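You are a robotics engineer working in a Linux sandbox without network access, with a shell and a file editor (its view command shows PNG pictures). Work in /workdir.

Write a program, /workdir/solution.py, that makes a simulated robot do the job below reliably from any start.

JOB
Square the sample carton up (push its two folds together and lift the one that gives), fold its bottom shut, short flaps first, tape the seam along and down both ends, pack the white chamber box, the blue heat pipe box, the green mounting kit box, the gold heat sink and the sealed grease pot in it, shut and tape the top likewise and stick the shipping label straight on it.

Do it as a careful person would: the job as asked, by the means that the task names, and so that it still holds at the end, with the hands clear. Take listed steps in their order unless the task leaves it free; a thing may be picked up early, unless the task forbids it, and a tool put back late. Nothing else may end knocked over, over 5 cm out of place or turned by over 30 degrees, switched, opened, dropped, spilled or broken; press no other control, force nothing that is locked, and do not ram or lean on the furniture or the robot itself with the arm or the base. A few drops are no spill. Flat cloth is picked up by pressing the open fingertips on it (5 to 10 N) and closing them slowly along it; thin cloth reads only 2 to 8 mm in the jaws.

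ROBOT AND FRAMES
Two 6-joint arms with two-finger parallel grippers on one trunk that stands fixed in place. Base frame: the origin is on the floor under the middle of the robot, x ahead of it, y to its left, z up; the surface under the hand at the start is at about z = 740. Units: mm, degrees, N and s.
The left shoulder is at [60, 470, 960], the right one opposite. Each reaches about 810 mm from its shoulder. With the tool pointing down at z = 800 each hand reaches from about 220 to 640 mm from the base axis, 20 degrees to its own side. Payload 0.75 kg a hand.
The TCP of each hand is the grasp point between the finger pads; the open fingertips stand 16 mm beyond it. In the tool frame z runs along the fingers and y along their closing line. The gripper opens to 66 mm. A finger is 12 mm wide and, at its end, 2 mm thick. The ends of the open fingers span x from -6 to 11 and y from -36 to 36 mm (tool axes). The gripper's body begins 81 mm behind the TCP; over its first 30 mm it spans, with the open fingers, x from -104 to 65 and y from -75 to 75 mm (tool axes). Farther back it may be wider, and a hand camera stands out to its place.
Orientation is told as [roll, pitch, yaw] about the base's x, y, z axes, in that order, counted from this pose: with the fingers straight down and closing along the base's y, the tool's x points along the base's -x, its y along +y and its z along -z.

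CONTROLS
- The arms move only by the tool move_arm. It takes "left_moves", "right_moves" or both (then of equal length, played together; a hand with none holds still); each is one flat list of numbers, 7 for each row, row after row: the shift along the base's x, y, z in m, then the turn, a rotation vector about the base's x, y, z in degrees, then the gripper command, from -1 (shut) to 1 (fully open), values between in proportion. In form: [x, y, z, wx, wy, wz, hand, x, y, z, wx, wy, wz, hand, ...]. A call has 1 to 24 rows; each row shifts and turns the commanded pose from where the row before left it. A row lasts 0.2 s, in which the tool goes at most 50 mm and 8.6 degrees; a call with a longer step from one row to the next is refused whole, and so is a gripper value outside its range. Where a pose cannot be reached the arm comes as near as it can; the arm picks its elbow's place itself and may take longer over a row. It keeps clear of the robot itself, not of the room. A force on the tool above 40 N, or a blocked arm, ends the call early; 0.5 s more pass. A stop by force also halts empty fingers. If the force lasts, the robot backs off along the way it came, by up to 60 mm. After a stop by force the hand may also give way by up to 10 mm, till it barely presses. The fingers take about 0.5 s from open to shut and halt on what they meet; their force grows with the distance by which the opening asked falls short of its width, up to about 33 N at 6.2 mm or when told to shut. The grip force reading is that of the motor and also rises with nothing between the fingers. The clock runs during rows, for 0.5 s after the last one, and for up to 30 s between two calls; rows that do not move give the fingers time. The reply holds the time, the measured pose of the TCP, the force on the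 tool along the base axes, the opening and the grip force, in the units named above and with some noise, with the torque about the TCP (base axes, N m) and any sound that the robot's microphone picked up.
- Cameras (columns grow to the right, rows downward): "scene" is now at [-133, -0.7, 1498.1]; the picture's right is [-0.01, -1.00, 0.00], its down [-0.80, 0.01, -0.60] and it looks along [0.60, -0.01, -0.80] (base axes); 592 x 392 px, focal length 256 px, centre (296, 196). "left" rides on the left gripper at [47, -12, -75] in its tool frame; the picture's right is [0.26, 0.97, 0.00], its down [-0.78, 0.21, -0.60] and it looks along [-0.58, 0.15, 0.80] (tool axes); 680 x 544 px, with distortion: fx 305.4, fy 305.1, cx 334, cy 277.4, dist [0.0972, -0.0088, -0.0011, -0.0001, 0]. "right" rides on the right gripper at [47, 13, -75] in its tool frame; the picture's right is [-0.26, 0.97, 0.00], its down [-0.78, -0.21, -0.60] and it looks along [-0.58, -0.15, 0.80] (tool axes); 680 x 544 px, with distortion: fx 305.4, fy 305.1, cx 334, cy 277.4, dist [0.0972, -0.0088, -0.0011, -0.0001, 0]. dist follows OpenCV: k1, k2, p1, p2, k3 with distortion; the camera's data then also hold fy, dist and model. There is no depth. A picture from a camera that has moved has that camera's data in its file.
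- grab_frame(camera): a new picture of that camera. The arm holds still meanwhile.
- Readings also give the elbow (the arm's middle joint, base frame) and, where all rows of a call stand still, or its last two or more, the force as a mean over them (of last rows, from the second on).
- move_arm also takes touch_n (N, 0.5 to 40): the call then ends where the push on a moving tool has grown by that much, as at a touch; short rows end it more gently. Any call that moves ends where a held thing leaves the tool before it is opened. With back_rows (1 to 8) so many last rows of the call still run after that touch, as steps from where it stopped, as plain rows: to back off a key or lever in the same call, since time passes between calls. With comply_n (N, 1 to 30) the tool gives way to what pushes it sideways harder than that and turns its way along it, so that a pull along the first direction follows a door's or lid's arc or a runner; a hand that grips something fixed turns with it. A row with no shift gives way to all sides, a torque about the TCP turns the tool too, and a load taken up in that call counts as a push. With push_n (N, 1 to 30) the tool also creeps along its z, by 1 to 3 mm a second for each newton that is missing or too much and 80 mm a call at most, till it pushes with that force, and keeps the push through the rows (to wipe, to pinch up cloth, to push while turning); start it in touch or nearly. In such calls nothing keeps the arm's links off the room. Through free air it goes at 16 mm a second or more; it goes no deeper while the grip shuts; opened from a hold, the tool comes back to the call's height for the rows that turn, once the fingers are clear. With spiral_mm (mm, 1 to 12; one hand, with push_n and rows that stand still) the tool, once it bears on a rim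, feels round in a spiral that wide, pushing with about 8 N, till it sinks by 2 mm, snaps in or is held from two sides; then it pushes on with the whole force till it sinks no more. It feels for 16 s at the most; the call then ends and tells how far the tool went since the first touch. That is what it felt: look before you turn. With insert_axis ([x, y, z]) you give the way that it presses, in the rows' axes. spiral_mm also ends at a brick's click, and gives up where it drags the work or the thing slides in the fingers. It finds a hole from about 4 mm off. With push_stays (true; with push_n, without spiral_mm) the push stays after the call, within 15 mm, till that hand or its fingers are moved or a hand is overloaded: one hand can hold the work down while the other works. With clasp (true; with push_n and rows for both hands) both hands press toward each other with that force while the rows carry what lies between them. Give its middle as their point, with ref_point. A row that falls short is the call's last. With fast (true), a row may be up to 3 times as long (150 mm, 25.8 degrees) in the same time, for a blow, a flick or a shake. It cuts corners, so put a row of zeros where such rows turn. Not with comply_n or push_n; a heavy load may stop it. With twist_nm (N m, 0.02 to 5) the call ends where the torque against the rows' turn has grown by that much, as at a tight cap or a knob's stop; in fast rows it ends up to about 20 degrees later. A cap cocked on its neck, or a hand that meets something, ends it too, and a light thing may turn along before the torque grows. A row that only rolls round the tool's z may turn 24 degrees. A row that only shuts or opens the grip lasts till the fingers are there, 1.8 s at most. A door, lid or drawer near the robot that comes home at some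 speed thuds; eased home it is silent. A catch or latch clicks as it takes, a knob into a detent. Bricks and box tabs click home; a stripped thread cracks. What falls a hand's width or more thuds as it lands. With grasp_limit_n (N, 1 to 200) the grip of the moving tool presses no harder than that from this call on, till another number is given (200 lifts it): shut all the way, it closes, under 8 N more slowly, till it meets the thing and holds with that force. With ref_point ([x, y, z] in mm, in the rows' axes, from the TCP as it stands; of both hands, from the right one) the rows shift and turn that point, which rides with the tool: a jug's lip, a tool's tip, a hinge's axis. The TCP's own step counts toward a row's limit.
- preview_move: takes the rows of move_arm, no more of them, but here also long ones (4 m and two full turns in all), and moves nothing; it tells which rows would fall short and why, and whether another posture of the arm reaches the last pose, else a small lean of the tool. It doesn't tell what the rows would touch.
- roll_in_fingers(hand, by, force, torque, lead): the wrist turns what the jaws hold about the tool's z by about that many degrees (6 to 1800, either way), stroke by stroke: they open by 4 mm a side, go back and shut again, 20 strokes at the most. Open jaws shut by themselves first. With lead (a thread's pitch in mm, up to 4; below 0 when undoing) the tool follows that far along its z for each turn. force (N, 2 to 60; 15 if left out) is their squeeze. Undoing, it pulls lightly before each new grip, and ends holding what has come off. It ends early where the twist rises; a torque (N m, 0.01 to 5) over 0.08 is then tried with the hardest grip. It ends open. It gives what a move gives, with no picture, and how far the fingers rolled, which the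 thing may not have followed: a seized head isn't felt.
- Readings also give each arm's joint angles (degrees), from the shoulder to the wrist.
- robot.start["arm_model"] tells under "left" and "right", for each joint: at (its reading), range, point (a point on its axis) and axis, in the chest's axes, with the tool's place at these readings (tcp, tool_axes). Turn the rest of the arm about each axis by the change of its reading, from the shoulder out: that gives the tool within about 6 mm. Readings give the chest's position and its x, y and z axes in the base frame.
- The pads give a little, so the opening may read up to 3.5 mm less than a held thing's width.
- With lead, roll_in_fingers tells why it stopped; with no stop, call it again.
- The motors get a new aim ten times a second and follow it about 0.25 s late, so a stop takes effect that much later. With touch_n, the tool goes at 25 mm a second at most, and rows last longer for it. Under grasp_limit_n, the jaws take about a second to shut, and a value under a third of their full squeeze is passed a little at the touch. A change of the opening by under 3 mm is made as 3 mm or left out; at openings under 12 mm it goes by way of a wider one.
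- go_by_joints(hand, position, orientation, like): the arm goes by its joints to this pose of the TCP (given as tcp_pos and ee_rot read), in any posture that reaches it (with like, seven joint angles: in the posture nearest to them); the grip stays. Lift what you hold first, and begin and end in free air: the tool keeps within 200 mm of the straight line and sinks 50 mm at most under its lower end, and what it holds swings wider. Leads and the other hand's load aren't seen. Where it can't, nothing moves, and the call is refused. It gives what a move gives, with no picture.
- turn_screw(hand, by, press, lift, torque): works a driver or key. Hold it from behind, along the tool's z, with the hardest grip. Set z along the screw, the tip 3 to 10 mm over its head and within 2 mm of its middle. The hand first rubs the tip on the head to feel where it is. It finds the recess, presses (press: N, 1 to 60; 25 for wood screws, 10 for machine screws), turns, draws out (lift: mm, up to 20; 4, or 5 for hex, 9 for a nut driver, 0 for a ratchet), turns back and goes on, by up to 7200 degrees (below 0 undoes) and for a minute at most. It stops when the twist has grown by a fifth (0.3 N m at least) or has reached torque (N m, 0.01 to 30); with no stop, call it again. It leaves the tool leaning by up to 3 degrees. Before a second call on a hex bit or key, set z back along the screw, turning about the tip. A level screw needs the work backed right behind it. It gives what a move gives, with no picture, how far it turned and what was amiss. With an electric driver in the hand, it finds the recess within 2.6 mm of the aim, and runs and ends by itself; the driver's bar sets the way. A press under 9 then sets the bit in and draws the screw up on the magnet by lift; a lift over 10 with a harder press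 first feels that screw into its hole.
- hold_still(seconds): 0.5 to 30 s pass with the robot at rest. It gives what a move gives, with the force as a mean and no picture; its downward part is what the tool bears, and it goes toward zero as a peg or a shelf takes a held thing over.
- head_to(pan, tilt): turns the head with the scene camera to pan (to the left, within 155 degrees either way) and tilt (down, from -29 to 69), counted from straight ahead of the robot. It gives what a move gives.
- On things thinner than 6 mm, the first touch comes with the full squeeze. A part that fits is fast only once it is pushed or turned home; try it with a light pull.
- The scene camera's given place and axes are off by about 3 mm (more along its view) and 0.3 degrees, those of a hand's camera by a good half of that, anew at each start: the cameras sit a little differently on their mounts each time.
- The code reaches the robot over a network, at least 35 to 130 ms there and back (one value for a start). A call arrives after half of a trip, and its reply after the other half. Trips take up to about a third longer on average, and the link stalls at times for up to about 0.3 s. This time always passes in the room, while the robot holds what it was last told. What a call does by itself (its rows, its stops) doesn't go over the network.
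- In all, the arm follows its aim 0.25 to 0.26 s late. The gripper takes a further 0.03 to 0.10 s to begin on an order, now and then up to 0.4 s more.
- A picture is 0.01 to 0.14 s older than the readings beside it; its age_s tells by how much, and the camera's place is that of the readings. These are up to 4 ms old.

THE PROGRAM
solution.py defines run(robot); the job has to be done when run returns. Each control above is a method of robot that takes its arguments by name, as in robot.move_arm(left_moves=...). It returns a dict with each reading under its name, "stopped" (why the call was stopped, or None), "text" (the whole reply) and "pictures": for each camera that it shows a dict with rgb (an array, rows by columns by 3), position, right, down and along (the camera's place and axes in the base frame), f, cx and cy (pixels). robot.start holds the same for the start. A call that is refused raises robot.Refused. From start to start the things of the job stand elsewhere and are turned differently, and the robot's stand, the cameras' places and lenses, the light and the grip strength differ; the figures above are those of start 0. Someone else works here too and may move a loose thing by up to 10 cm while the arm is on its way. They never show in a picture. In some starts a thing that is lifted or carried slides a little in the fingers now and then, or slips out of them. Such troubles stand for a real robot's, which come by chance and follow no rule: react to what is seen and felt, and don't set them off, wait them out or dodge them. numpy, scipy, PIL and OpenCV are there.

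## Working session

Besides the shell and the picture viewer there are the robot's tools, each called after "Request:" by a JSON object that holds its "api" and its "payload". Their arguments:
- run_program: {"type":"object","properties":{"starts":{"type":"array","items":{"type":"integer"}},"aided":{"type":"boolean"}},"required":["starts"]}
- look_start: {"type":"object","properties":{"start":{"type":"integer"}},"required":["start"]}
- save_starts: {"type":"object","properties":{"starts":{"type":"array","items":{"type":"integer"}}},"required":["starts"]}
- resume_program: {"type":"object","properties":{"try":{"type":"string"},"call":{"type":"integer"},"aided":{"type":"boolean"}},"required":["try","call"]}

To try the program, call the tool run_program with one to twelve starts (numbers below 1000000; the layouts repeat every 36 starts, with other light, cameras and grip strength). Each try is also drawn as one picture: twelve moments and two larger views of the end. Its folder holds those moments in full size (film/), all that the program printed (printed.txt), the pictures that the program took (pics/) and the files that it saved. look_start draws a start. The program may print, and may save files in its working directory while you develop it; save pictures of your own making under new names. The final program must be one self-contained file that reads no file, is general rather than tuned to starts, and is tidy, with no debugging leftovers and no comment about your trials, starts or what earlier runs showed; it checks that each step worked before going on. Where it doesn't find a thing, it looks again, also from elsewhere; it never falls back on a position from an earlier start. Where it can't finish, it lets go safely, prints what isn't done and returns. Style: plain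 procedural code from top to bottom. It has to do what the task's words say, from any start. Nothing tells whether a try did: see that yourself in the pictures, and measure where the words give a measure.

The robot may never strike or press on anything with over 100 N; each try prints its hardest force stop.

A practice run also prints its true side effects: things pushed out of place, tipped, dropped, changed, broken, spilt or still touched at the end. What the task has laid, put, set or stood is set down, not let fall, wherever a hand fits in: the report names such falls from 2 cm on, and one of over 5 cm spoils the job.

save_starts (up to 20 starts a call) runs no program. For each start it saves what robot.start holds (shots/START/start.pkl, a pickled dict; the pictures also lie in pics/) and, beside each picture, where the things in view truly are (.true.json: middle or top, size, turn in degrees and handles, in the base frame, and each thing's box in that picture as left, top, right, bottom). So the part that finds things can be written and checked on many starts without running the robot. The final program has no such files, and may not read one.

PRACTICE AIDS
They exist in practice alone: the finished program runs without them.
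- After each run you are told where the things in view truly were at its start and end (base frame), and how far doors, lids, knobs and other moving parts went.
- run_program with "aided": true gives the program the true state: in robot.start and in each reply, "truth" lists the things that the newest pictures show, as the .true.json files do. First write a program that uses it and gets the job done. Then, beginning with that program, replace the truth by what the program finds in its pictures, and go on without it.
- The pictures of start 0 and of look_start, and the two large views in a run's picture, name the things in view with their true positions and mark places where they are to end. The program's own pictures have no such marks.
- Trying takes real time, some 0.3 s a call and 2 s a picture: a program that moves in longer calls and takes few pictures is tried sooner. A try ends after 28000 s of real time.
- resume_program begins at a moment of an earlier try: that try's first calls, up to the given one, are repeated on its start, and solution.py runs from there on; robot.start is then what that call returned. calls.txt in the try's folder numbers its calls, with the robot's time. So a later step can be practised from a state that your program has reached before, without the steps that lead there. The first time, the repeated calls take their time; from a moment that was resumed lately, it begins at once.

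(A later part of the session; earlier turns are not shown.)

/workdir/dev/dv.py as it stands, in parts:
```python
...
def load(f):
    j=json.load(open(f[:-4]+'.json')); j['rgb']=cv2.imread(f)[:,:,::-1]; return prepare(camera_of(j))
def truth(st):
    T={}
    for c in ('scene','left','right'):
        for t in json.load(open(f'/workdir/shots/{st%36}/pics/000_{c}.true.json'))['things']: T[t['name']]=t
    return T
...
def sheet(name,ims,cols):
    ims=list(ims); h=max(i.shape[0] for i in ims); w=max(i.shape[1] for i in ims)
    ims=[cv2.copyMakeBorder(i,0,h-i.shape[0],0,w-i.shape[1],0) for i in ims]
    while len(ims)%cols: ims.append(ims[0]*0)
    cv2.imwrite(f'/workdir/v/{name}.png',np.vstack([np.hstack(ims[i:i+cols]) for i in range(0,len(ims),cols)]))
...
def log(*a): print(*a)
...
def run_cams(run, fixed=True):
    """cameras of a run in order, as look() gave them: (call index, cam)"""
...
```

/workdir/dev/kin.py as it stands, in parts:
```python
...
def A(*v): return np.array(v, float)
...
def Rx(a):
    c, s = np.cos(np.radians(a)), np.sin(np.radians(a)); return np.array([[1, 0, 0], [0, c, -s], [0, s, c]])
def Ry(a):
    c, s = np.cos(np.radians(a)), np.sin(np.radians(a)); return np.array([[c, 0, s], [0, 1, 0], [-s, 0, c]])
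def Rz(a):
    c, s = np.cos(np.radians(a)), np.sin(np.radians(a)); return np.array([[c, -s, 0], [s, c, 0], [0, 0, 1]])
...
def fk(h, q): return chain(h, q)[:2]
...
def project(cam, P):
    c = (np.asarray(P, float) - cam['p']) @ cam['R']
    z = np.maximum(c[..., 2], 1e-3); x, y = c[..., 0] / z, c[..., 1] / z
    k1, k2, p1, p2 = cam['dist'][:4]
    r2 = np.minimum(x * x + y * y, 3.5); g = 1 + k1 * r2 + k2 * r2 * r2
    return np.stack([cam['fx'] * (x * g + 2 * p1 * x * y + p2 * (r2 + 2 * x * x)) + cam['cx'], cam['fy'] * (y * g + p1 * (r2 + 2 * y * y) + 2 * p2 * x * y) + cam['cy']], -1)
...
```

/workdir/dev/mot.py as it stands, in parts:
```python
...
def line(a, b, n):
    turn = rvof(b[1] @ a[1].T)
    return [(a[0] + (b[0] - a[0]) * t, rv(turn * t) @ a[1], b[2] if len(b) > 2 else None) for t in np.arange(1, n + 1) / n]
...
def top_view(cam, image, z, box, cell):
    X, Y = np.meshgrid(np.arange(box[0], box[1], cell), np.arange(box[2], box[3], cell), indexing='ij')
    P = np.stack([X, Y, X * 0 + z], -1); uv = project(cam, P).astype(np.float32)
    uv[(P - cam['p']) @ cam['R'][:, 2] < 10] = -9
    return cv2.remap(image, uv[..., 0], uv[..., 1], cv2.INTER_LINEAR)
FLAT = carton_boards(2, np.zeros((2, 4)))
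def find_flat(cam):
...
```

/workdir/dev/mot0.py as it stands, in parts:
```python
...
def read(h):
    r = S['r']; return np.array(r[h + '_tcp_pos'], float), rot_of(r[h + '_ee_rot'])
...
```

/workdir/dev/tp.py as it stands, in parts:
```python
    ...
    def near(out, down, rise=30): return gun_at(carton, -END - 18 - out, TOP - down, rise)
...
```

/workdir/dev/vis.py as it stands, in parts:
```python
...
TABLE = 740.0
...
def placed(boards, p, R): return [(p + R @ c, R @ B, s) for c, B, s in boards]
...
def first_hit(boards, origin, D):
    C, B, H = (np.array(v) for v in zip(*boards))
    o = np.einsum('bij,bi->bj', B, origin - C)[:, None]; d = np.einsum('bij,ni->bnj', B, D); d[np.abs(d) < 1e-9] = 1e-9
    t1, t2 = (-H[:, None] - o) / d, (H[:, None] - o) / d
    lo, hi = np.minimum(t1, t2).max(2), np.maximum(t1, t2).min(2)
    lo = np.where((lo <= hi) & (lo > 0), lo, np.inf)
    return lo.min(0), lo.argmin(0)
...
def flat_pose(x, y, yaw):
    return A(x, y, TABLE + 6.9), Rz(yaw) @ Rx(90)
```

View /workdir/v/a.png

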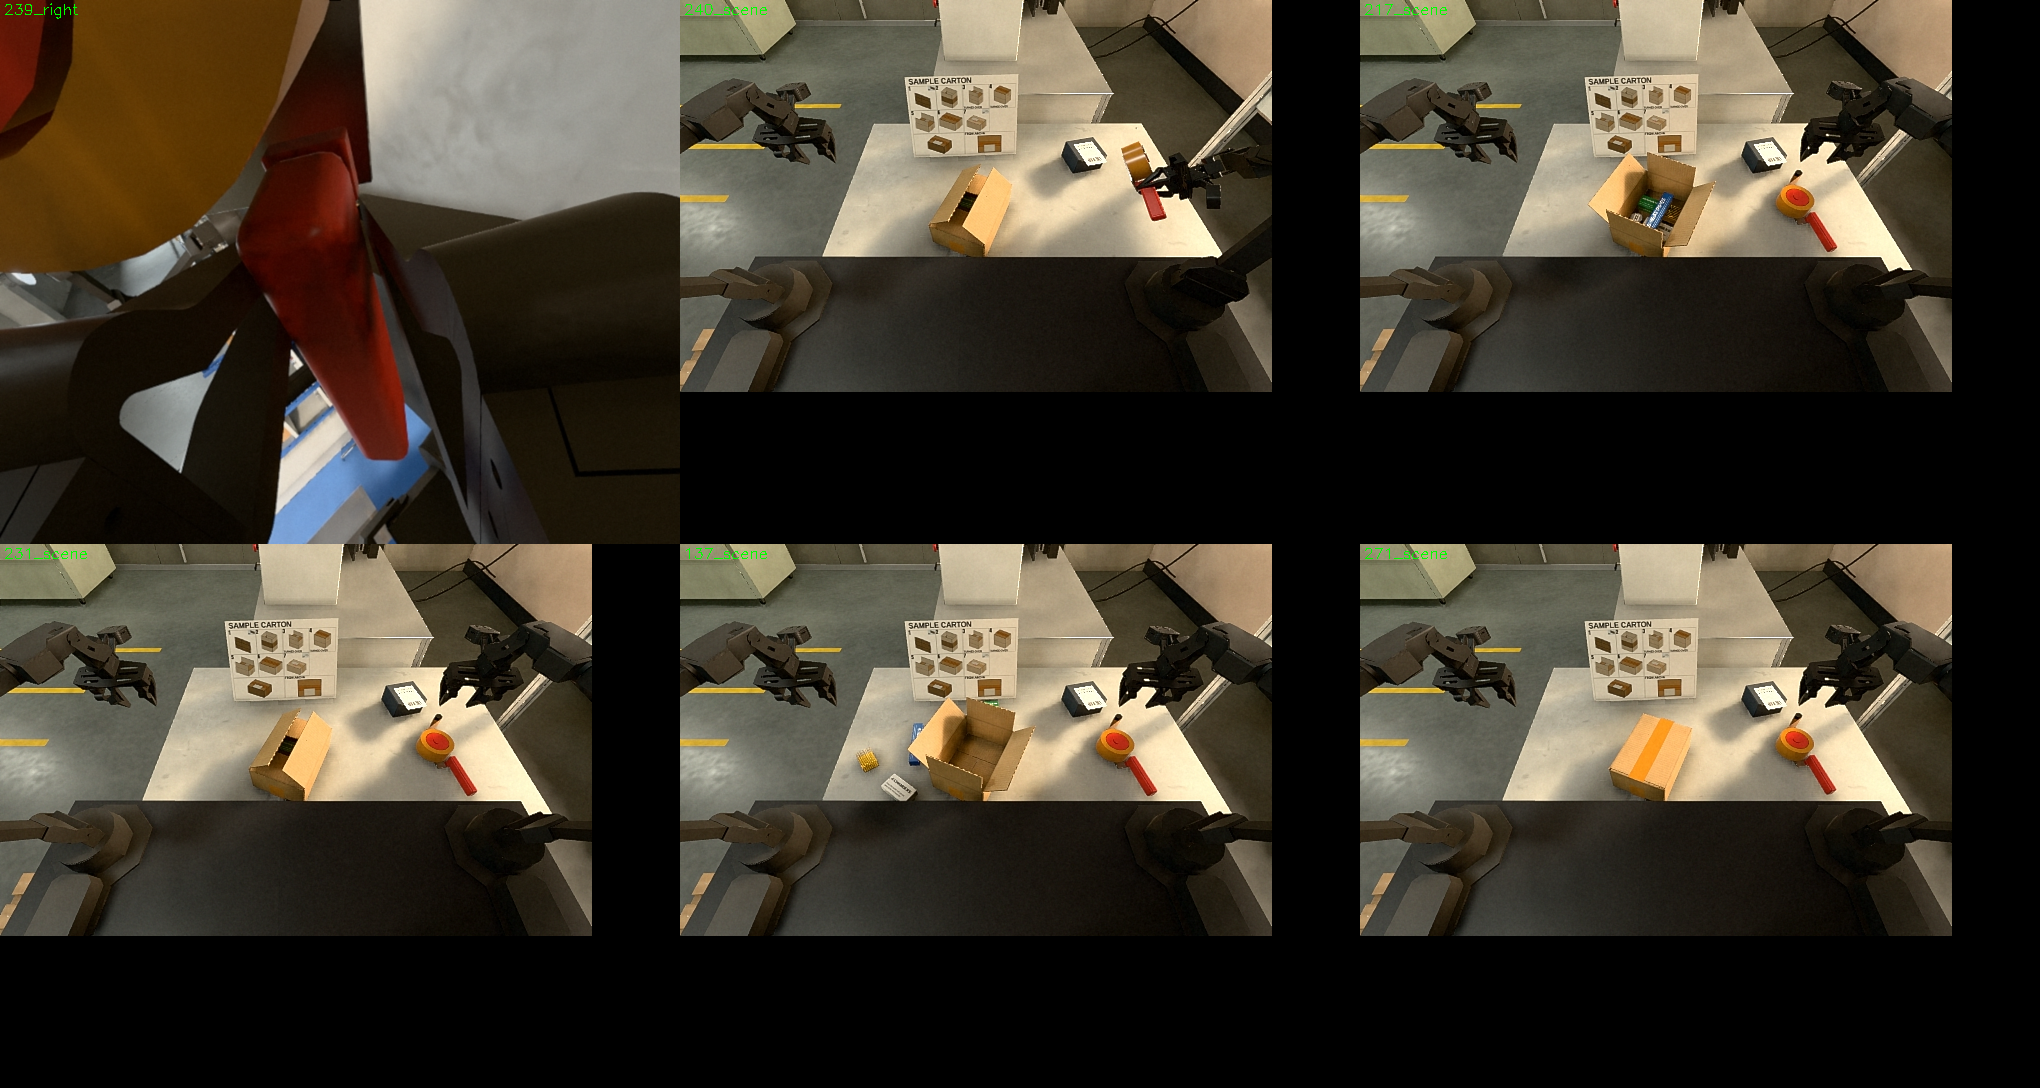

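```bash
cd /workdir/dev
cat > fd.py <<'E'
SIZES = {'white': A(100, 56, 28), 'gold': A(70, 50, 30), 'green': A(70, 45, 30), 'pot': A(43, 43, 34), 'blue': A(170, 34, 26)}
AREA = (170, 760, -640, 620)
def corners(half, middle=(0, 0, 0)): return A(*middle) + np.array([(x, y, z) for x in (-1, 1) for y in (-1, 1) for z in (-1, 1)]) * half
def ring(x, y, z, r): return np.array([(x + r * np.cos(t), y + r * np.sin(t), z) for t in np.radians(np.arange(0, 360, 15))])
def looks_of(name):
    """What marks a thing: the height of its top, and convex parts (points from the middle of that top) that stand out in a colour."""
    if name == 'label': return 75, [('light', corners(A(38, 57, 0)), 1), ('shade', corners(A(60, 59, 37), (0, 26, -38)), 0.4)]
    if name == 'gun': return 29, [('red', corners(A(64, 9, 13), (-89, -17, 0)), 1), ('red', ring(33, 8, 26, 34), 0.6), ('warm', np.vstack([ring(33, 8, z, 54) for z in (-23, 25)]), 0.5)]
    size = SIZES[name]
    if name == 'pot': return size[2], [('bright', corners(A(15.5, 9.5, 0)), 1), ('rim', ring(0, 0, 0, 21.5), 0.5)]
    return size[2], [('bright', corners(size * A(0.5, 0.5, 0)), 1) if name == 'white' else (name, corners(size / 2, (0, 0, -size[2] / 2)), 1)]
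def evidence(view, colour, cell, blur):
    """A map whose sum over a shape tells how much of the shape's outline bounds a patch of that colour."""
    r, g, b = view.transpose(2, 0, 1); light = view.max(2); known = cv2.erode((light > (0 if colour in ('light', 'shade') else 0.2)).astype(np.uint8), np.ones((2 * int(1 + blur / cell) + 1,) * 2))
    if colour in ('bright', 'rim', 'light', 'shade'):
        F = np.log(view.min(2) + (0.08 if colour in ('bright', 'rim') else 0.5)) * (-1 if colour == 'shade' else 1); soft = 0.06 if colour in ('bright', 'rim') else 0.12
    else:
        share = {'blue': b - np.maximum(r, g), 'green': g - np.maximum(r, b), 'gold': np.minimum(r, 1.5 * g) - 1.6 * b, 'red': r - 1.25 * np.maximum(g, b), 'warm': r - 1.2 * b}[colour] / (light + 0.1)
        F = np.clip(share / 0.25, 0, 1); soft = 0.25
        if colour in SIZES: F = cv2.morphologyEx(F, cv2.MORPH_CLOSE, np.ones((2 * int(4 / cell) + 1,) * 2))
    F = cv2.GaussianBlur(F, (0, 0), blur / cell); gx, gy = (v * 2.5 * blur / cell for v in np.gradient(F)); size = np.sqrt(gx * gx + gy * gy + soft * soft)
    gx, gy = gx * known / size, gy * known / size
    if colour == 'rim': return np.hypot(gx, gy)
    return -(np.gradient(gx, axis=0) + np.gradient(gy, axis=1))
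def balanced(cam):
    """The picture with the table's colour as (1, 1, 1)."""
    if 'even' not in cam:
        rgb = cam['rgb'].astype(np.float32); seen = top_view(cam, rgb, TABLE, (200, 680, -520, 520), 8).reshape(-1, 3); light = seen.max(1)
        bare = seen[(light > cam['dark']) & (light < 1.7 * seen.min(1))]
        table = np.median(bare, 0) if len(bare) > 20 else A(150, 150, 150)
        cam['even'] = (rgb + 0.5) / table.astype(np.float32)
    return cam['even']
def match(cam, name, box, cell, yaws, hide=()):
    """The best place for the thing's middle within the box: score, x, y, yaw."""
    height, parts = looks_of(name); z = TABLE + height; mid = A(box[0] + box[1], box[2] + box[3], 2 * z) / 2; eye = cam['p'] - mid
    def flat(points): return (eye + (points - eye) * (eye[2] / (eye[2] - points[:, 2:])))[:, :2]
    n = int((max(np.linalg.norm(flat(p @ Rz(t).T), axis=1).max() for _, p, _ in parts for t in range(0, 360, 45)) + 14) / cell)
    blur = max(cell, 0.55 * np.linalg.norm(eye) / cam['fx'], 1.2); wide = np.array(box) + A(-n, n, -n, n) * cell
    view = top_view(cam, balanced(cam), z, wide, cell)
    if hide:
        X, Y = np.indices(view.shape[:2]); P = np.stack([wide[0] + X * cell, wide[2] + Y * cell, X * 0 + z], -1)
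        view[np.isfinite(first_hit(hide, cam['p'], P.reshape(-1, 3) - cam['p'])[0]).reshape(X.shape)] = 0
    maps = {colour: evidence(view, colour, cell, blur).astype(np.float32) for colour, _, _ in parts}; best = (-1, 0, 0, 0)
    for yaw in yaws:
        score = total = 0
        for colour, points, weight in parts:
            hull = cv2.convexHull((flat(points @ Rz(yaw).T)[:, ::-1] / cell + n).astype(np.float32)); length = cv2.arcLength(hull, True)
            fine = np.zeros((4 * (2 * n + 1),) * 2, np.float32); hull = np.round((hull * 4 + 1.5) * 16).astype(np.int32)
            cv2.polylines(fine, [hull], True, 1, 1, shift=4) if colour == 'rim' else cv2.fillConvexPoly(fine, hull, 1, shift=4)
            shape = cv2.resize(fine, (2 * n + 1,) * 2, interpolation=cv2.INTER_AREA)
            if colour == 'rim': shape *= length / shape.sum()
            score = score + weight * cv2.matchTemplate(maps[colour], shape, cv2.TM_CCORR); total += weight * length
        i, j = np.unravel_index(score.argmax(), score.shape)
        if score[i, j] / total > best[0]: best = (score[i, j] / total, box[0] + i * cell, box[2] + j * cell, yaw)
    return best
def around(x, y, by): return x - by, x + by + 0.1, y - by, y + by + 0.1
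def locate(cam, name, near=None, by=45, hide=()):
    """Score and (x, y, yaw) of a thing that lies on the table, anywhere or close to near."""
    turn = {'gun': range(0, 360, 8), 'label': range(-170, -9, 8)}.get(name, range(0, 180, 8 if name == 'blue' else 12))
    score, x, y, yaw = match(cam, name, AREA if near is None else around(*near[:2], by), 3 if name in ('pot', 'white') else 4, turn, hide)
    score, x, y, yaw = match(cam, name, around(x, y, 22), 2, turn if name in SIZES else yaw + np.arange(-12, 13, 3), hide)
    score, x, y, yaw = match(cam, name, around(x, y, 5), 1, yaw + np.arange(-7, 8, 1), hide)
    return score, A(x, y, yaw)
E
cat > t6.py <<'E'
exec(open('/workdir/dev/dv.py').read()); exec(open('/workdir/dev/fd.py').read())
cv2.setNumThreads(1)
def one(st):
    cam=load(f'/workdir/shots/{st}/pics/000_scene.png'); T={t['name']:t for t in json.load(open(f'/workdir/shots/{st}/pics/000_scene.true.json'))['things']}; o=f'{st:2d} '; t0=time.time()
    for k in ('white','pot','gold','green','blue','label','gun'):
        t=next((t for n,t in T.items() if k in n and 'size' in t),None)
        if t is None: o+=f'| {k[:2]} {"-":15s}'; continue
        s,x=locate(cam,k); per=360 if k in('gun','label') else 180
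        d=x[:2]-t['centre'][:2]; a=(x[2]-t['yaw']+per/2)%per-per/2
        o+=f"| {k[:2]} {s:.2f} "+(f"{d[0]:3.0f}{d[1]:3.0f}{a:4.0f}" if np.abs(d).max()<30 else '   WRONG  ')
    return o+f' {time.time()-t0:.0f}s'
from multiprocessing import Pool
with Pool(2) as p:
    for o in p.imap(one,range(0,36,int(sys.argv[1]))): print(o)
E
timeout 500 python3 t6.py 2
```

```text
 0 | wh 0.76   4  4  -1| po 0.76    WRONG  | go 0.44    WRONG  | gr 0.85   5  4   2| bl 0.85   5  4  -1| la 0.74   2  3   0| gu -               1s
 2 | wh 0.98  -2  6   0| po 0.93  -3  8   2| go 0.37    WRONG  | gr 0.85  -3  7   0| bl 0.84  -2  6   1| la 0.76  -5 13   0| gu 0.70   0 14   1 1s
 4 | wh 0.97   2  2   0| po 0.85   3  2  -6| go 0.64   0  1  -1| gr 0.88   3  2  -1| bl 0.69   5  3  -1| la 0.70  -1  3   1| gu -               1s
 6 | wh 0.96   3 -8   0| po 0.93    WRONG  | go 0.86    WRONG  | gr 0.83   3 -8   0| bl 0.58   5 -7   0| la 0.41    WRONG  | gu -               1s
 8 | wh 0.96  -1 11   1| po 0.91    WRONG  | go 0.74   0 10   0| gr 0.58   3 12   0| bl 0.86   3 10   1| la 0.65   2  8   0| gu 0.61   4 10   1 1s
10 | wh 0.85   1  1  -1| po 0.92    WRONG  | go 0.57    WRONG  | gr 0.71   0 -2  -2| bl 0.89   5  0   0| la 0.81   5 -3  -1| gu -               1s
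12 | wh 0.96   4  1   0| po 0.85    WRONG  | go 0.40    WRONG  | gr 0.89   9 -2   0| bl 0.78   5  3   0| la 0.67   9 -4  -1| gu -               1s
14 | wh 0.97  -3  4   0| po 0.93    WRONG  | go 0.65  -2  7  -3| gr 0.79  -2  6   1| bl 0.85  -2  4   0| la 0.43    WRONG  | gu -               1s
16 | wh 0.97   5  8   0| po 0.91    WRONG  | go 0.40    WRONG  | gr 0.84   9  7  -1| bl 0.84   8 10   0| la 0.63  12  3  -1| gu -               1s
18 | wh 0.97  -1  4   0| po 0.93    WRONG  | go 0.86   0  5   1| gr 0.90   2  5   1| bl 0.83   1  4   1| la 0.48   5  4   3| gu 0.78   2  4   3 1s
20 | wh 0.95  -2  3   1| po 0.94    WRONG  | go 0.82    WRONG  | gr 0.88   2  3   0| bl 0.67  -1  4   0| la 0.44    WRONG  | gu -               1s
22 | wh 0.97   7  5  -1| po 0.93    WRONG  | go 0.81    WRONG  | gr 0.88   7  5   1| bl 0.85  10  4   0| la 0.74   2  4   2| gu -               1s
24 | wh 0.94   2 -1   1| po 0.92    WRONG  | go 0.68    WRONG  | gr 0.89   2  0   0| bl 0.73   7  1   0| la 0.44    WRONG  | gu -               1s
26 | wh 0.84   4  3   0| po 0.92    WRONG  | go 0.80   2  4   1| gr 0.65   3  6   1| bl 0.79   4  6   0| la 0.33    WRONG  | gu -               1s
28 | wh 0.97  -2  4  -1| po 0.94    WRONG  | go 0.84  -2  6   4| gr 0.85  -2  5   0| bl 0.83  -1  4   0| la 0.36    WRONG  | gu -               1s
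30 | wh 0.96   1 -2   0| po 0.90    WRONG  | go 0.62   0 -3  -3| gr 0.72   5 -2  -1| bl 0.75   4 -2   0| la 0.64   8 -5  -1| gu -               1s
32 | wh 0.88   0 -2   1| po 0.94    WRONG  | go 0.69    WRONG  | gr 0.70  -3  0   1| bl 0.77  -2 -1   0| la 0.83  -2  2   0| gu -               1s
34 | wh 0.95   5  1   1| po 0.81   5  1   2| go 0.55   6  2   6| gr 0.67   9  5   5| bl 0.55   9  2   0| la 0.47   9  1  -1| gu -               1s
```

```bash
cd /workdir/dev; cat >> fd.py <<'E'
def solid(name, x, y, yaw):
    """The box that a thing fills, as (middle, axes, half sizes)."""
    R = Rz(yaw)
    if name == 'gun': return A(x, y, TABLE + 29), R, A(154, 62, 29)
    if name == 'label': return A(x, y, TABLE + 38) + R @ A(0, 26, 0), R, A(60, 59, 38)
    return A(x, y, TABLE + SIZES[name][2] / 2), R, SIZES[name] / 2
def grown(boxes, by): return [(c, R, half + by) for c, R, half in boxes]
E
cat > t6.py <<'E'
exec(open('/workdir/dev/dv.py').read()); exec(open('/workdir/dev/fd.py').read())
cv2.setNumThreads(1)
def one(st):
    cam=load(f'/workdir/shots/{st}/pics/000_scene.png'); T=truth(st); o=f'{st:2d} '; bad=[]
    flat=find_flat(cam); hide=grown(placed(FLAT,*flat_pose(*flat)),3) if flat is not None else []
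    for k in ('gun','label','blue','green','white','gold','pot'):
        t=next((t for n,t in T.items() if k in n and 'size' in t),None)
        s,x=locate(cam,k,hide=hide); per=360 if k in('gun','label') else 180
        if t is None: t={'centre':[369,round((x[1]+331)/50)*50-331,769],'yaw':10}
        d=x[:2]-t['centre'][:2]; a=(x[2]-t['yaw']+per/2)%per-per/2
        if k=='gun': d0=d
        ok=np.abs(d).max()<30
        if s>0.45: hide=hide+grown([solid(k,*x)],3)
        o+=f"|{k[:2]} {s*100:.0f} "+(f"{d[0]:.0f} {d[1]:.0f} {a:.0f}" if ok else 'WRONG')
        if not ok or s<0.55 or (abs(a)>5 and k!='pot'):
            im=cv2.copyMakeBorder(cam['rgb'][:,:,::-1],30,30,30,30,0); cr=[]
            for P in (A(*t['centre']),A(x[0],x[1],765)):
                u,v=np.clip(project(cam,P).astype(int)+30,25,(620,420)); cr.append(cv2.resize(im[v-25:v+25,u-25:u+25],None,fx=2,fy=2,interpolation=cv2.INTER_CUBIC))
            c=np.hstack(cr); cv2.putText(c,f'{st} {k} {s:.2f}',(2,12),0,0.45,(0,255,0)); bad.append(c)
    return o,bad
from multiprocessing import Pool
B=[]
with Pool(2) as p:
    for o,bad in p.imap(one,range(0,36,int(sys.argv[1]))):
        B+=bad
        if len(sys.argv)>2: print(o)
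sheet('a',B,8)
E
timeout 500 python3 t6.py 1
```

```text
(no output)
```

View /workdir/v/a.png

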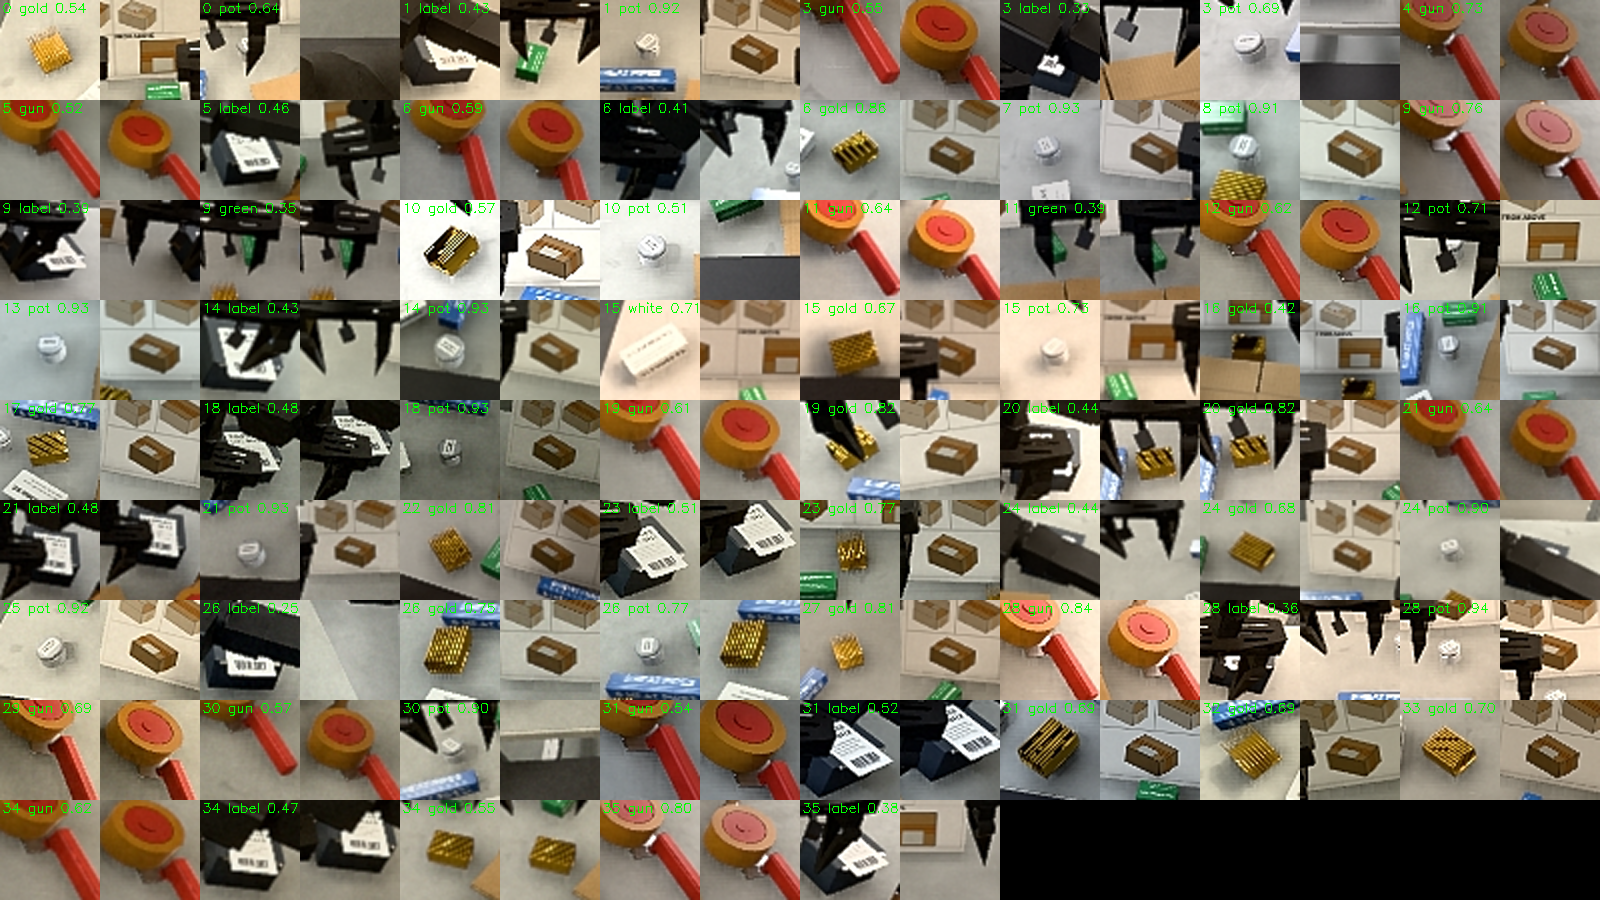

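```bash
cd /workdir/dev; cat > /tmp/a.py <<'E'
exec(open('/workdir/dev/dv.py').read())
ims=[]
for run in ('007_start0','007_start1','007_start5'):
    cam=run_cams(run)[0]; u,v=project(cam,A(730,20,870)).astype(int); print(run,u-75,v-60,cam['p'])
    im=cv2.resize(cam['rgb'][v-60:v+60,u-75:u+75,::-1],None,fx=4,fy=4,interpolation=cv2.INTER_CUBIC); ims.append(im)
sheet('a',ims,3)
E
python3 /tmp/a.py
```

```text
007_start0 215 62 [-132.    -0.2 1499.4]
007_start1 215 63 [-131.8   -0.1 1499.6]
007_start5 216 63 [-132.     0.  1499.4]
```

View /workdir/v/a.png

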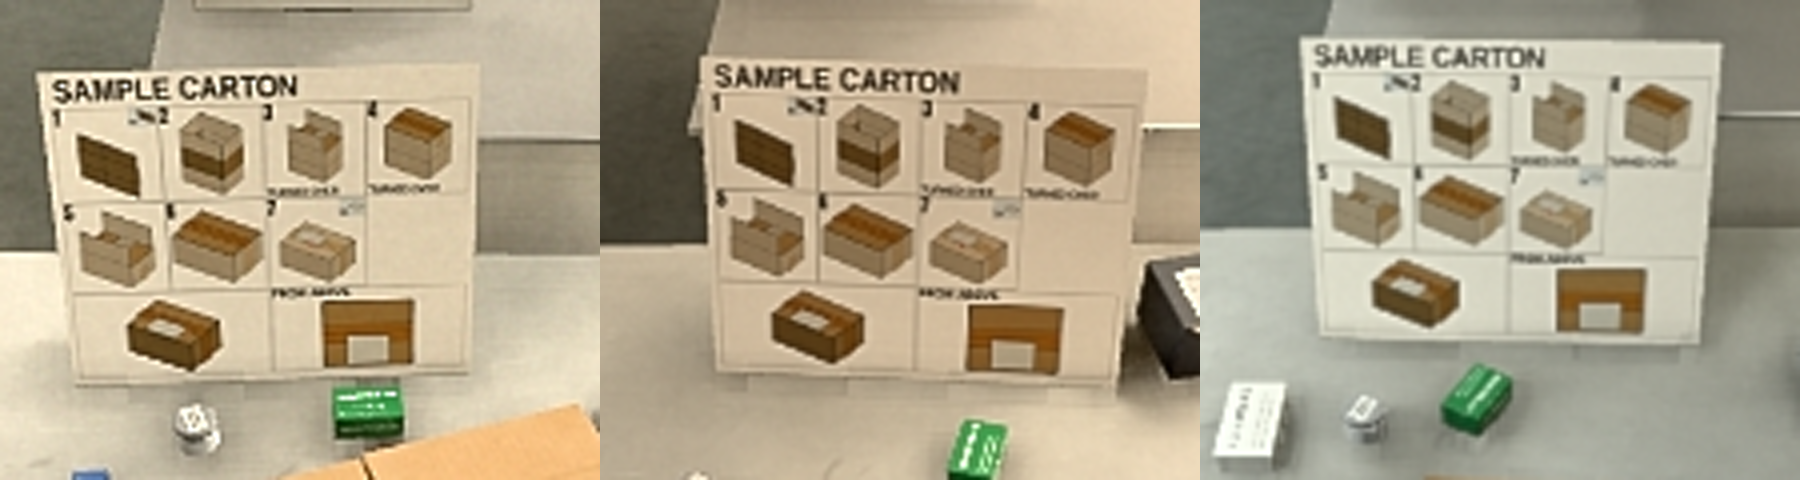

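```bash
cd /workdir/dev; cat > /tmp/a.py <<'E'
exec(open('/workdir/dev/dv.py').read())
C=[([(37,71),(481,63),(470,372),(76,386)],215,62),([(100,57),(547,69),(517,386),(117,369)],215,63),([(99,39),(522,43),(499,345),(120,337)],216,63)]
cams=[run_cams(r)[0] for r in ('007_start0','007_start1','007_start5')]
def px(p,u,v): return (np.array(p,float)+0.5)/4-0.5+(u,v)
def board(x,y,yaw,lean,pts): return A(x,y,742)+np.array([(0,a,b) for a,b in pts])@(Rz(yaw)@Ry(lean)).T
def f(x): return np.concatenate([(project(c,board(*x[3+3*i:6+3*i],x[0],[(x[1],x[2]),(-x[1],x[2]),(-x[1],0),(x[1],0)]))-px(*C[i])).ravel() for i,c in enumerate(cams)])
r=least_squares(f,[20,150,270]+[690,20,0]*3); print(r.x,np.abs(r.fun).max())
D=px([(108,165),(212,155),(317,148),(418,143),(117,252),(217,246),(317,253),(175,335),(367,330)],215,62)
print(least_squares(lambda p:(project(cams[0],board(*r.x[3:6],r.x[0],p.reshape(-1,2)))-D).ravel(),np.zeros(18)).x.reshape(-1,2).round().tolist())
E
python3 /tmp/a.py
```

```text
[ 28.93 210.81 301.88 673.09  53.17   2.51 672.09   9.82  -3.22 729.46  15.15  -1.32] 0.4073389806576131
[[153.0, 218.0], [51.0, 225.0], [-52.0, 229.0], [-151.0, 231.0], [153.0, 135.0], [52.0, 139.0], [-49.0, 129.0], [101.0, 50.0], [-100.0, 49.0]]
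```

```bash
cd /workdir/dev; cat >> fd.py <<'E'
def find_leaflet(cam):
    """The leaning instruction board, told by its nine drawings of the carton, as a box."""
    drawings = A((153, 220), (51, 225), (-52, 229), (-151, 231), (153, 135), (52, 139), (-49, 129), (101, 50), (-100, 49)); turn = ring(0, 0, 0, 1)[::2, :2]
    spots = np.vstack([d + turn * r for r in (A(14, 12), A(24, 20), A(52, 44)) for d in drawings]); weight = np.repeat(A(0.5, 0.5, -1), len(spots) // 3) / len(spots) * 3
    even = balanced(cam); brown = np.clip((even[..., 0] - even[..., 2]) / (even[..., 0] + 0.1) / 0.2, 0, 1); best = (0.3, None)
    feet = np.array([(x, y, TABLE) for x in range(580, 860, 6) for y in range(-200, 240, 6)], float)
    for yaw in range(-12, 13, 3):
        R = Rz(yaw) @ Ry(29); uv = project(cam, feet[:, None] + spots @ R[:, 1:].T).astype(np.float32)
        score = cv2.remap(brown, uv[..., 0], uv[..., 1], cv2.INTER_LINEAR) @ weight
        if score.max() > best[0]: best = score.max(), (feet[score.argmax()] + 150 * R[:, 2], R, A(5, 212, 153))
    return best
E
python3 - <<'E'
s=open('t6.py').read()
s=s.replace("    for k in ('gun'","    sc,lf=find_leaflet(cam); o+=f'L {sc:.2f} {None if lf is None else (lf[0]-150*lf[1][:,2])[:2].round()}'; hide+=grown([lf],6) if lf else []\n    for k in ('gun'")
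s=s.replace("[369,round","[x[0],round").replace("        if k=='gun': d0=d\n","        if k=='gun': o+=f' {x.round()}'\n").replace("if not ok or s<0.55","if k!='label' and (not ok or s<0.55)").replace("print(o)","print(o[:o.index('|la')])")
open('t6.py','w').write(s)
E
timeout 500 python3 t6.py 1 v
```

```text
 0 L 0.50 [676.  64.] [ 373. -475.   10.]|gu 71 0 6 0
 1 L 0.55 [676.  16.] [ 378. -423.   12.]|gu 76 9 8 2
 2 L 0.56 [634. -62.] [ 369. -517.   11.]|gu 70 0 14 1
 3 L 0.78 [784. 148.] [ 478. -376.   11.]|gu 55 0 5 1
 4 L 0.76 [742.  64.] [ 418. -423.   12.]|gu 73 0 8 2
 5 L 0.69 [736.  16.] [ 426. -432.   11.]|gu 52 0 -1 1
 6 L 0.63 [706. 100.] [ 423. -338.   10.]|gu 59 0 -7 0
 7 L 0.43 [700.  22.] [ 376. -423.   11.]|gu 64 0 8 1
 8 L 0.72 [676. 148.] [ 373. -371.   11.]|gu 61 4 10 1
 9 L 0.74 [736. -86.] [ 423. -530.   13.]|gu 76 0 1 3
10 L 0.62 [688.  -2.] [ 374. -484.   10.]|gu 59 0 -3 0
11 L 0.55 [730. -86.] [ 428. -533.   11.]|gu 64 0 -2 1
12 L 0.60 [742. -98.] [ 427. -533.   10.]|gu 62 0 -2 0
13 L 0.80 [694.  70.] [ 374. -330.   11.]|gu 63 5 1 1
14 L 0.66 [658.  28.] [ 369. -470.   12.]|gu 70 0 11 2
15 L 0.79 [700. -68.] [ 371. -486.   12.]|gu 75 0 -5 2
16 L 0.63 [640.  40.] [ 381. -478.   10.]|gu 74 0 3 0
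17 L 0.76 [646. 118.] [ 373. -375.   10.]|gu 65 4 6 0
18 L 0.68 [682.  28.] [ 371. -427.   13.]|gu 78 2 4 3
19 L 0.55 [ 724. -116.] [ 430. -488.   11.]|gu 61 0 -7 1
20 L 0.66 [688. -56.] [ 371. -478.   12.]|gu 76 0 3 2
21 L 0.75 [694.  70.] [ 417. -428.   12.]|gu 64 0 3 2
22 L 0.67 [610. 106.] [ 373. -376.   10.]|gu 60 0 5 0
23 L 0.79 [664.  58.] [ 371. -476.   12.]|gu 76 2 5 2
24 L 0.75 [670. 166.] [ 374. -330.   13.]|gu 61 0 1 3
25 L 0.60 [628. -68.] [ 371. -476.   12.]|gu 73 0 5 2
26 L 0.72 [670. 118.] [ 375. -322.   11.]|gu 65 0 9 1
27 L 0.60 [664. -38.] [ 376. -468.   12.]|gu 70 0 13 2
28 L 0.73 [694.  10.] [ 418. -516.   12.]|gu 84 0 15 2
29 L 0.63 [736.  40.] [ 419. -426.   12.]|gu 69 0 5 2
30 L 0.74 [784.  -2.] [ 477. -436.   11.]|gu 57 0 -5 1
31 L 0.74 [712.  34.] [ 430. -430.   10.]|gu 54 0 1 0
32 L 0.58 [676. -44.] [ 368. -476.   12.]|gu 70 0 5 2
33 L 0.64 [670.  64.] [ 371. -375.   11.]|gu 62 0 6 1
34 L 0.51 [706. -68.] [ 427. -526.   11.]|gu 62 0 5 1
35 L 0.75 [736. -80.] [ 415. -528.   12.]|gu 80 0 3 2
```

View /workdir/v/a.png

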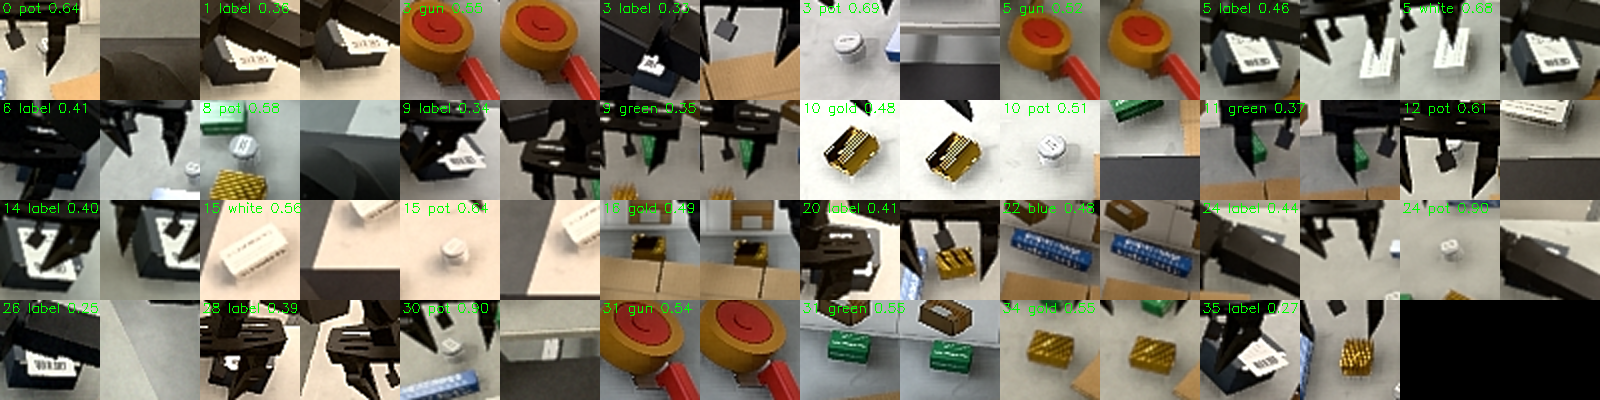

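```bash
cd /workdir/dev; cat > /tmp/a.py <<'E'
exec(open('/workdir/dev/dv.py').read())
ims=[]
for st in (0,2,3,24,30,35,22,9):
    cam=load(f'/workdir/shots/{st}/pics/000_scene.png'); box=(100,900,-800,800)
    im=np.ascontiguousarray(top_view(cam,cam['rgb'],740,box,3.4)[::-1,::-1,::-1])
    for y in range(-700,800,100): u=int((800-y)/3.4); cv2.line(im,(u,0),(u,235 if y in(0,500) else 8),(0,0,255))
    for x in range(200,900,100): v=int((900-x)/3.4); cv2.line(im,(0,v),(470 if x==300 else 8,v),(0,0,255))
    cv2.putText(im,str(st),(12,22),0,0.6,(0,255,0),2); ims.append(im)
sheet('a',ims,4)
E
python3 /tmp/a.py
```

```text
(no output)
```

View /workdir/v/a.png

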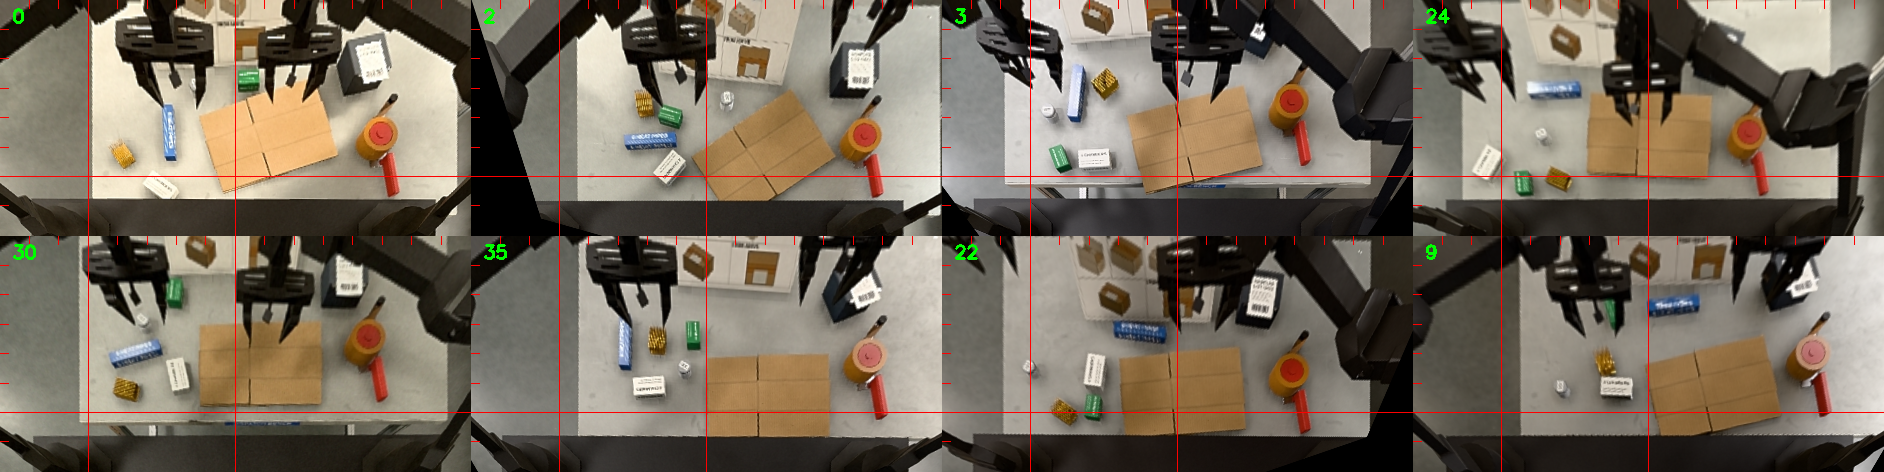

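```bash
cd /workdir/dev; python3 -m black --version 2>&1 | head -1; python3 -c "import yapf" 2>&1 | tail -1; python3 -c "import autopep8" 2>&1 | tail -1; python3 --version; cat ../runs/*/log.txt | grep -h -E "STOP" | sed 's/^\[[0-9]*\] //' | cut -c1-170 | sed 's/[0-9.]\+/N/g' | sort | uniq -c | sort -rn | head
cat > /tmp/a.py <<'E'
exec(open('/workdir/dev/dv.py').read()); exec(open('/workdir/dev/nav.py').read()); exec(open('/workdir/dev/fd.py').read())
ims=[]
for run in sorted(glob.glob('/workdir/runs/01[5-9]*')+glob.glob('/workdir/runs/02[0-3]*')):
    try: cams=run_cams(run.split('/')[-1])
    except Exception as e: continue
    for cam in cams:
        g=cam['truth'].get('red tape gun')
        if cam['name']!='right' or cam['reply'] is None or cam['reply']['right_width']>30 or not g: continue
        p,R=fk('right',cam['q']+cam['state']['offset']['right']); v=R.T@(A(*g['centre'])-g['handles'][0]); piv=np.degrees(np.arctan2(v[2],v[0])); side=np.degrees(np.arctan2(-v[1],np.hypot(v[0],v[2])))-10.3
        G=Rx(180)@Ry(piv)@Rz(side); c=R.T@(A(*g['centre'])-p); print(cam['file'][14:],round(piv,1),round(side,1),c,G.T@-c,cam['mount'][0])
        im=np.ascontiguousarray(cam['rgb'][:,:,::-1]); im=np.clip(im*1.6,0,255).astype(np.uint8)
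        pts=[(x,y,z) for x in np.arange(-153,-24,4) for y in(-27,-7) for z in(-16,16)]+[tuple(q) for z in(-23,25) for t in (0,5,10) for q in A(33,8,0)+ring(0,0,z,54)@Rz(t).T]
        P=p+(c+np.array(pts)@G.T)@R.T; ok=(P-cam['p'])@cam['R'][:,2]>15
        for u in project(cam,P[ok]): cv2.circle(im,tuple(np.clip(u,-999,999).astype(int)),2,(0,255,0),-1)
        ims.append(cv2.resize(im,None,fx=0.75,fy=0.75))
sheet('a',ims[-3:],3)
E
python3 /tmp/a.py
```

```text
python3.13: No module named black
ModuleNotFoundError: No module named 'yapf'
ModuleNotFoundError: No module named 'autopep8'
Python 3.13.15
     10 STOP stopped in row N (right hand): the force on the tool passed its limit at N N (the readings are from after the stop); the commanded pose is now the measured one
      7 STOP stopped in row N (left hand): the force on the tool passed its limit at N N (the readings are from after the stop); the commanded pose is now the measured one
      4 STOP stopped in row N (right hand): the force on the tool passed its limit at N N (the readings are from after the stop) (hand on the other arm); the commanded pose is n
      1 STOP stopped in row N (right hand): the held thing left the tool; the commanded pose is now the measured one
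      1 STOP stopped in row N (right hand): the arm was blocked (hand on something outside); the commanded pose is now the measured one
      1 STOP stopped in row N (left hand): the force on the tool passed its limit at N N (the readings are from after the stop) (hand on the other arm); the commanded pose is n
016_start108/pics/067_right.png 3.4 -0.0 [ 48.79 -15.28   2.48] [-48.84 -15.3   -0.38] [ 47.89  11.93 -74.55]
017_start108/pics/069_right.png 13.7 -0.8 [ 54.4  -14.88   8.33] [-54.62 -15.62  -4.82] [ 47.83  11.86 -74.49]
018_start108/pics/073_right.png -4.0 -0.6 [ 48.89 -14.76  -8.33] [-49.2  -15.26  -4.9 ] [ 47.38  12.79 -74.54]
021_start108/pics/074_right.png -4.7 -0.6 [ 48.31 -14.73  -9.75] [-48.78 -15.26  -5.8 ] [ 47.13  12.73 -74.57]
023_start108/pics/239_right.png -6.5 0.2 [ 52.66 -16.85 -12.37] [-53.79 -16.65  -6.35] [ 47.06  12.67 -74.23]
```

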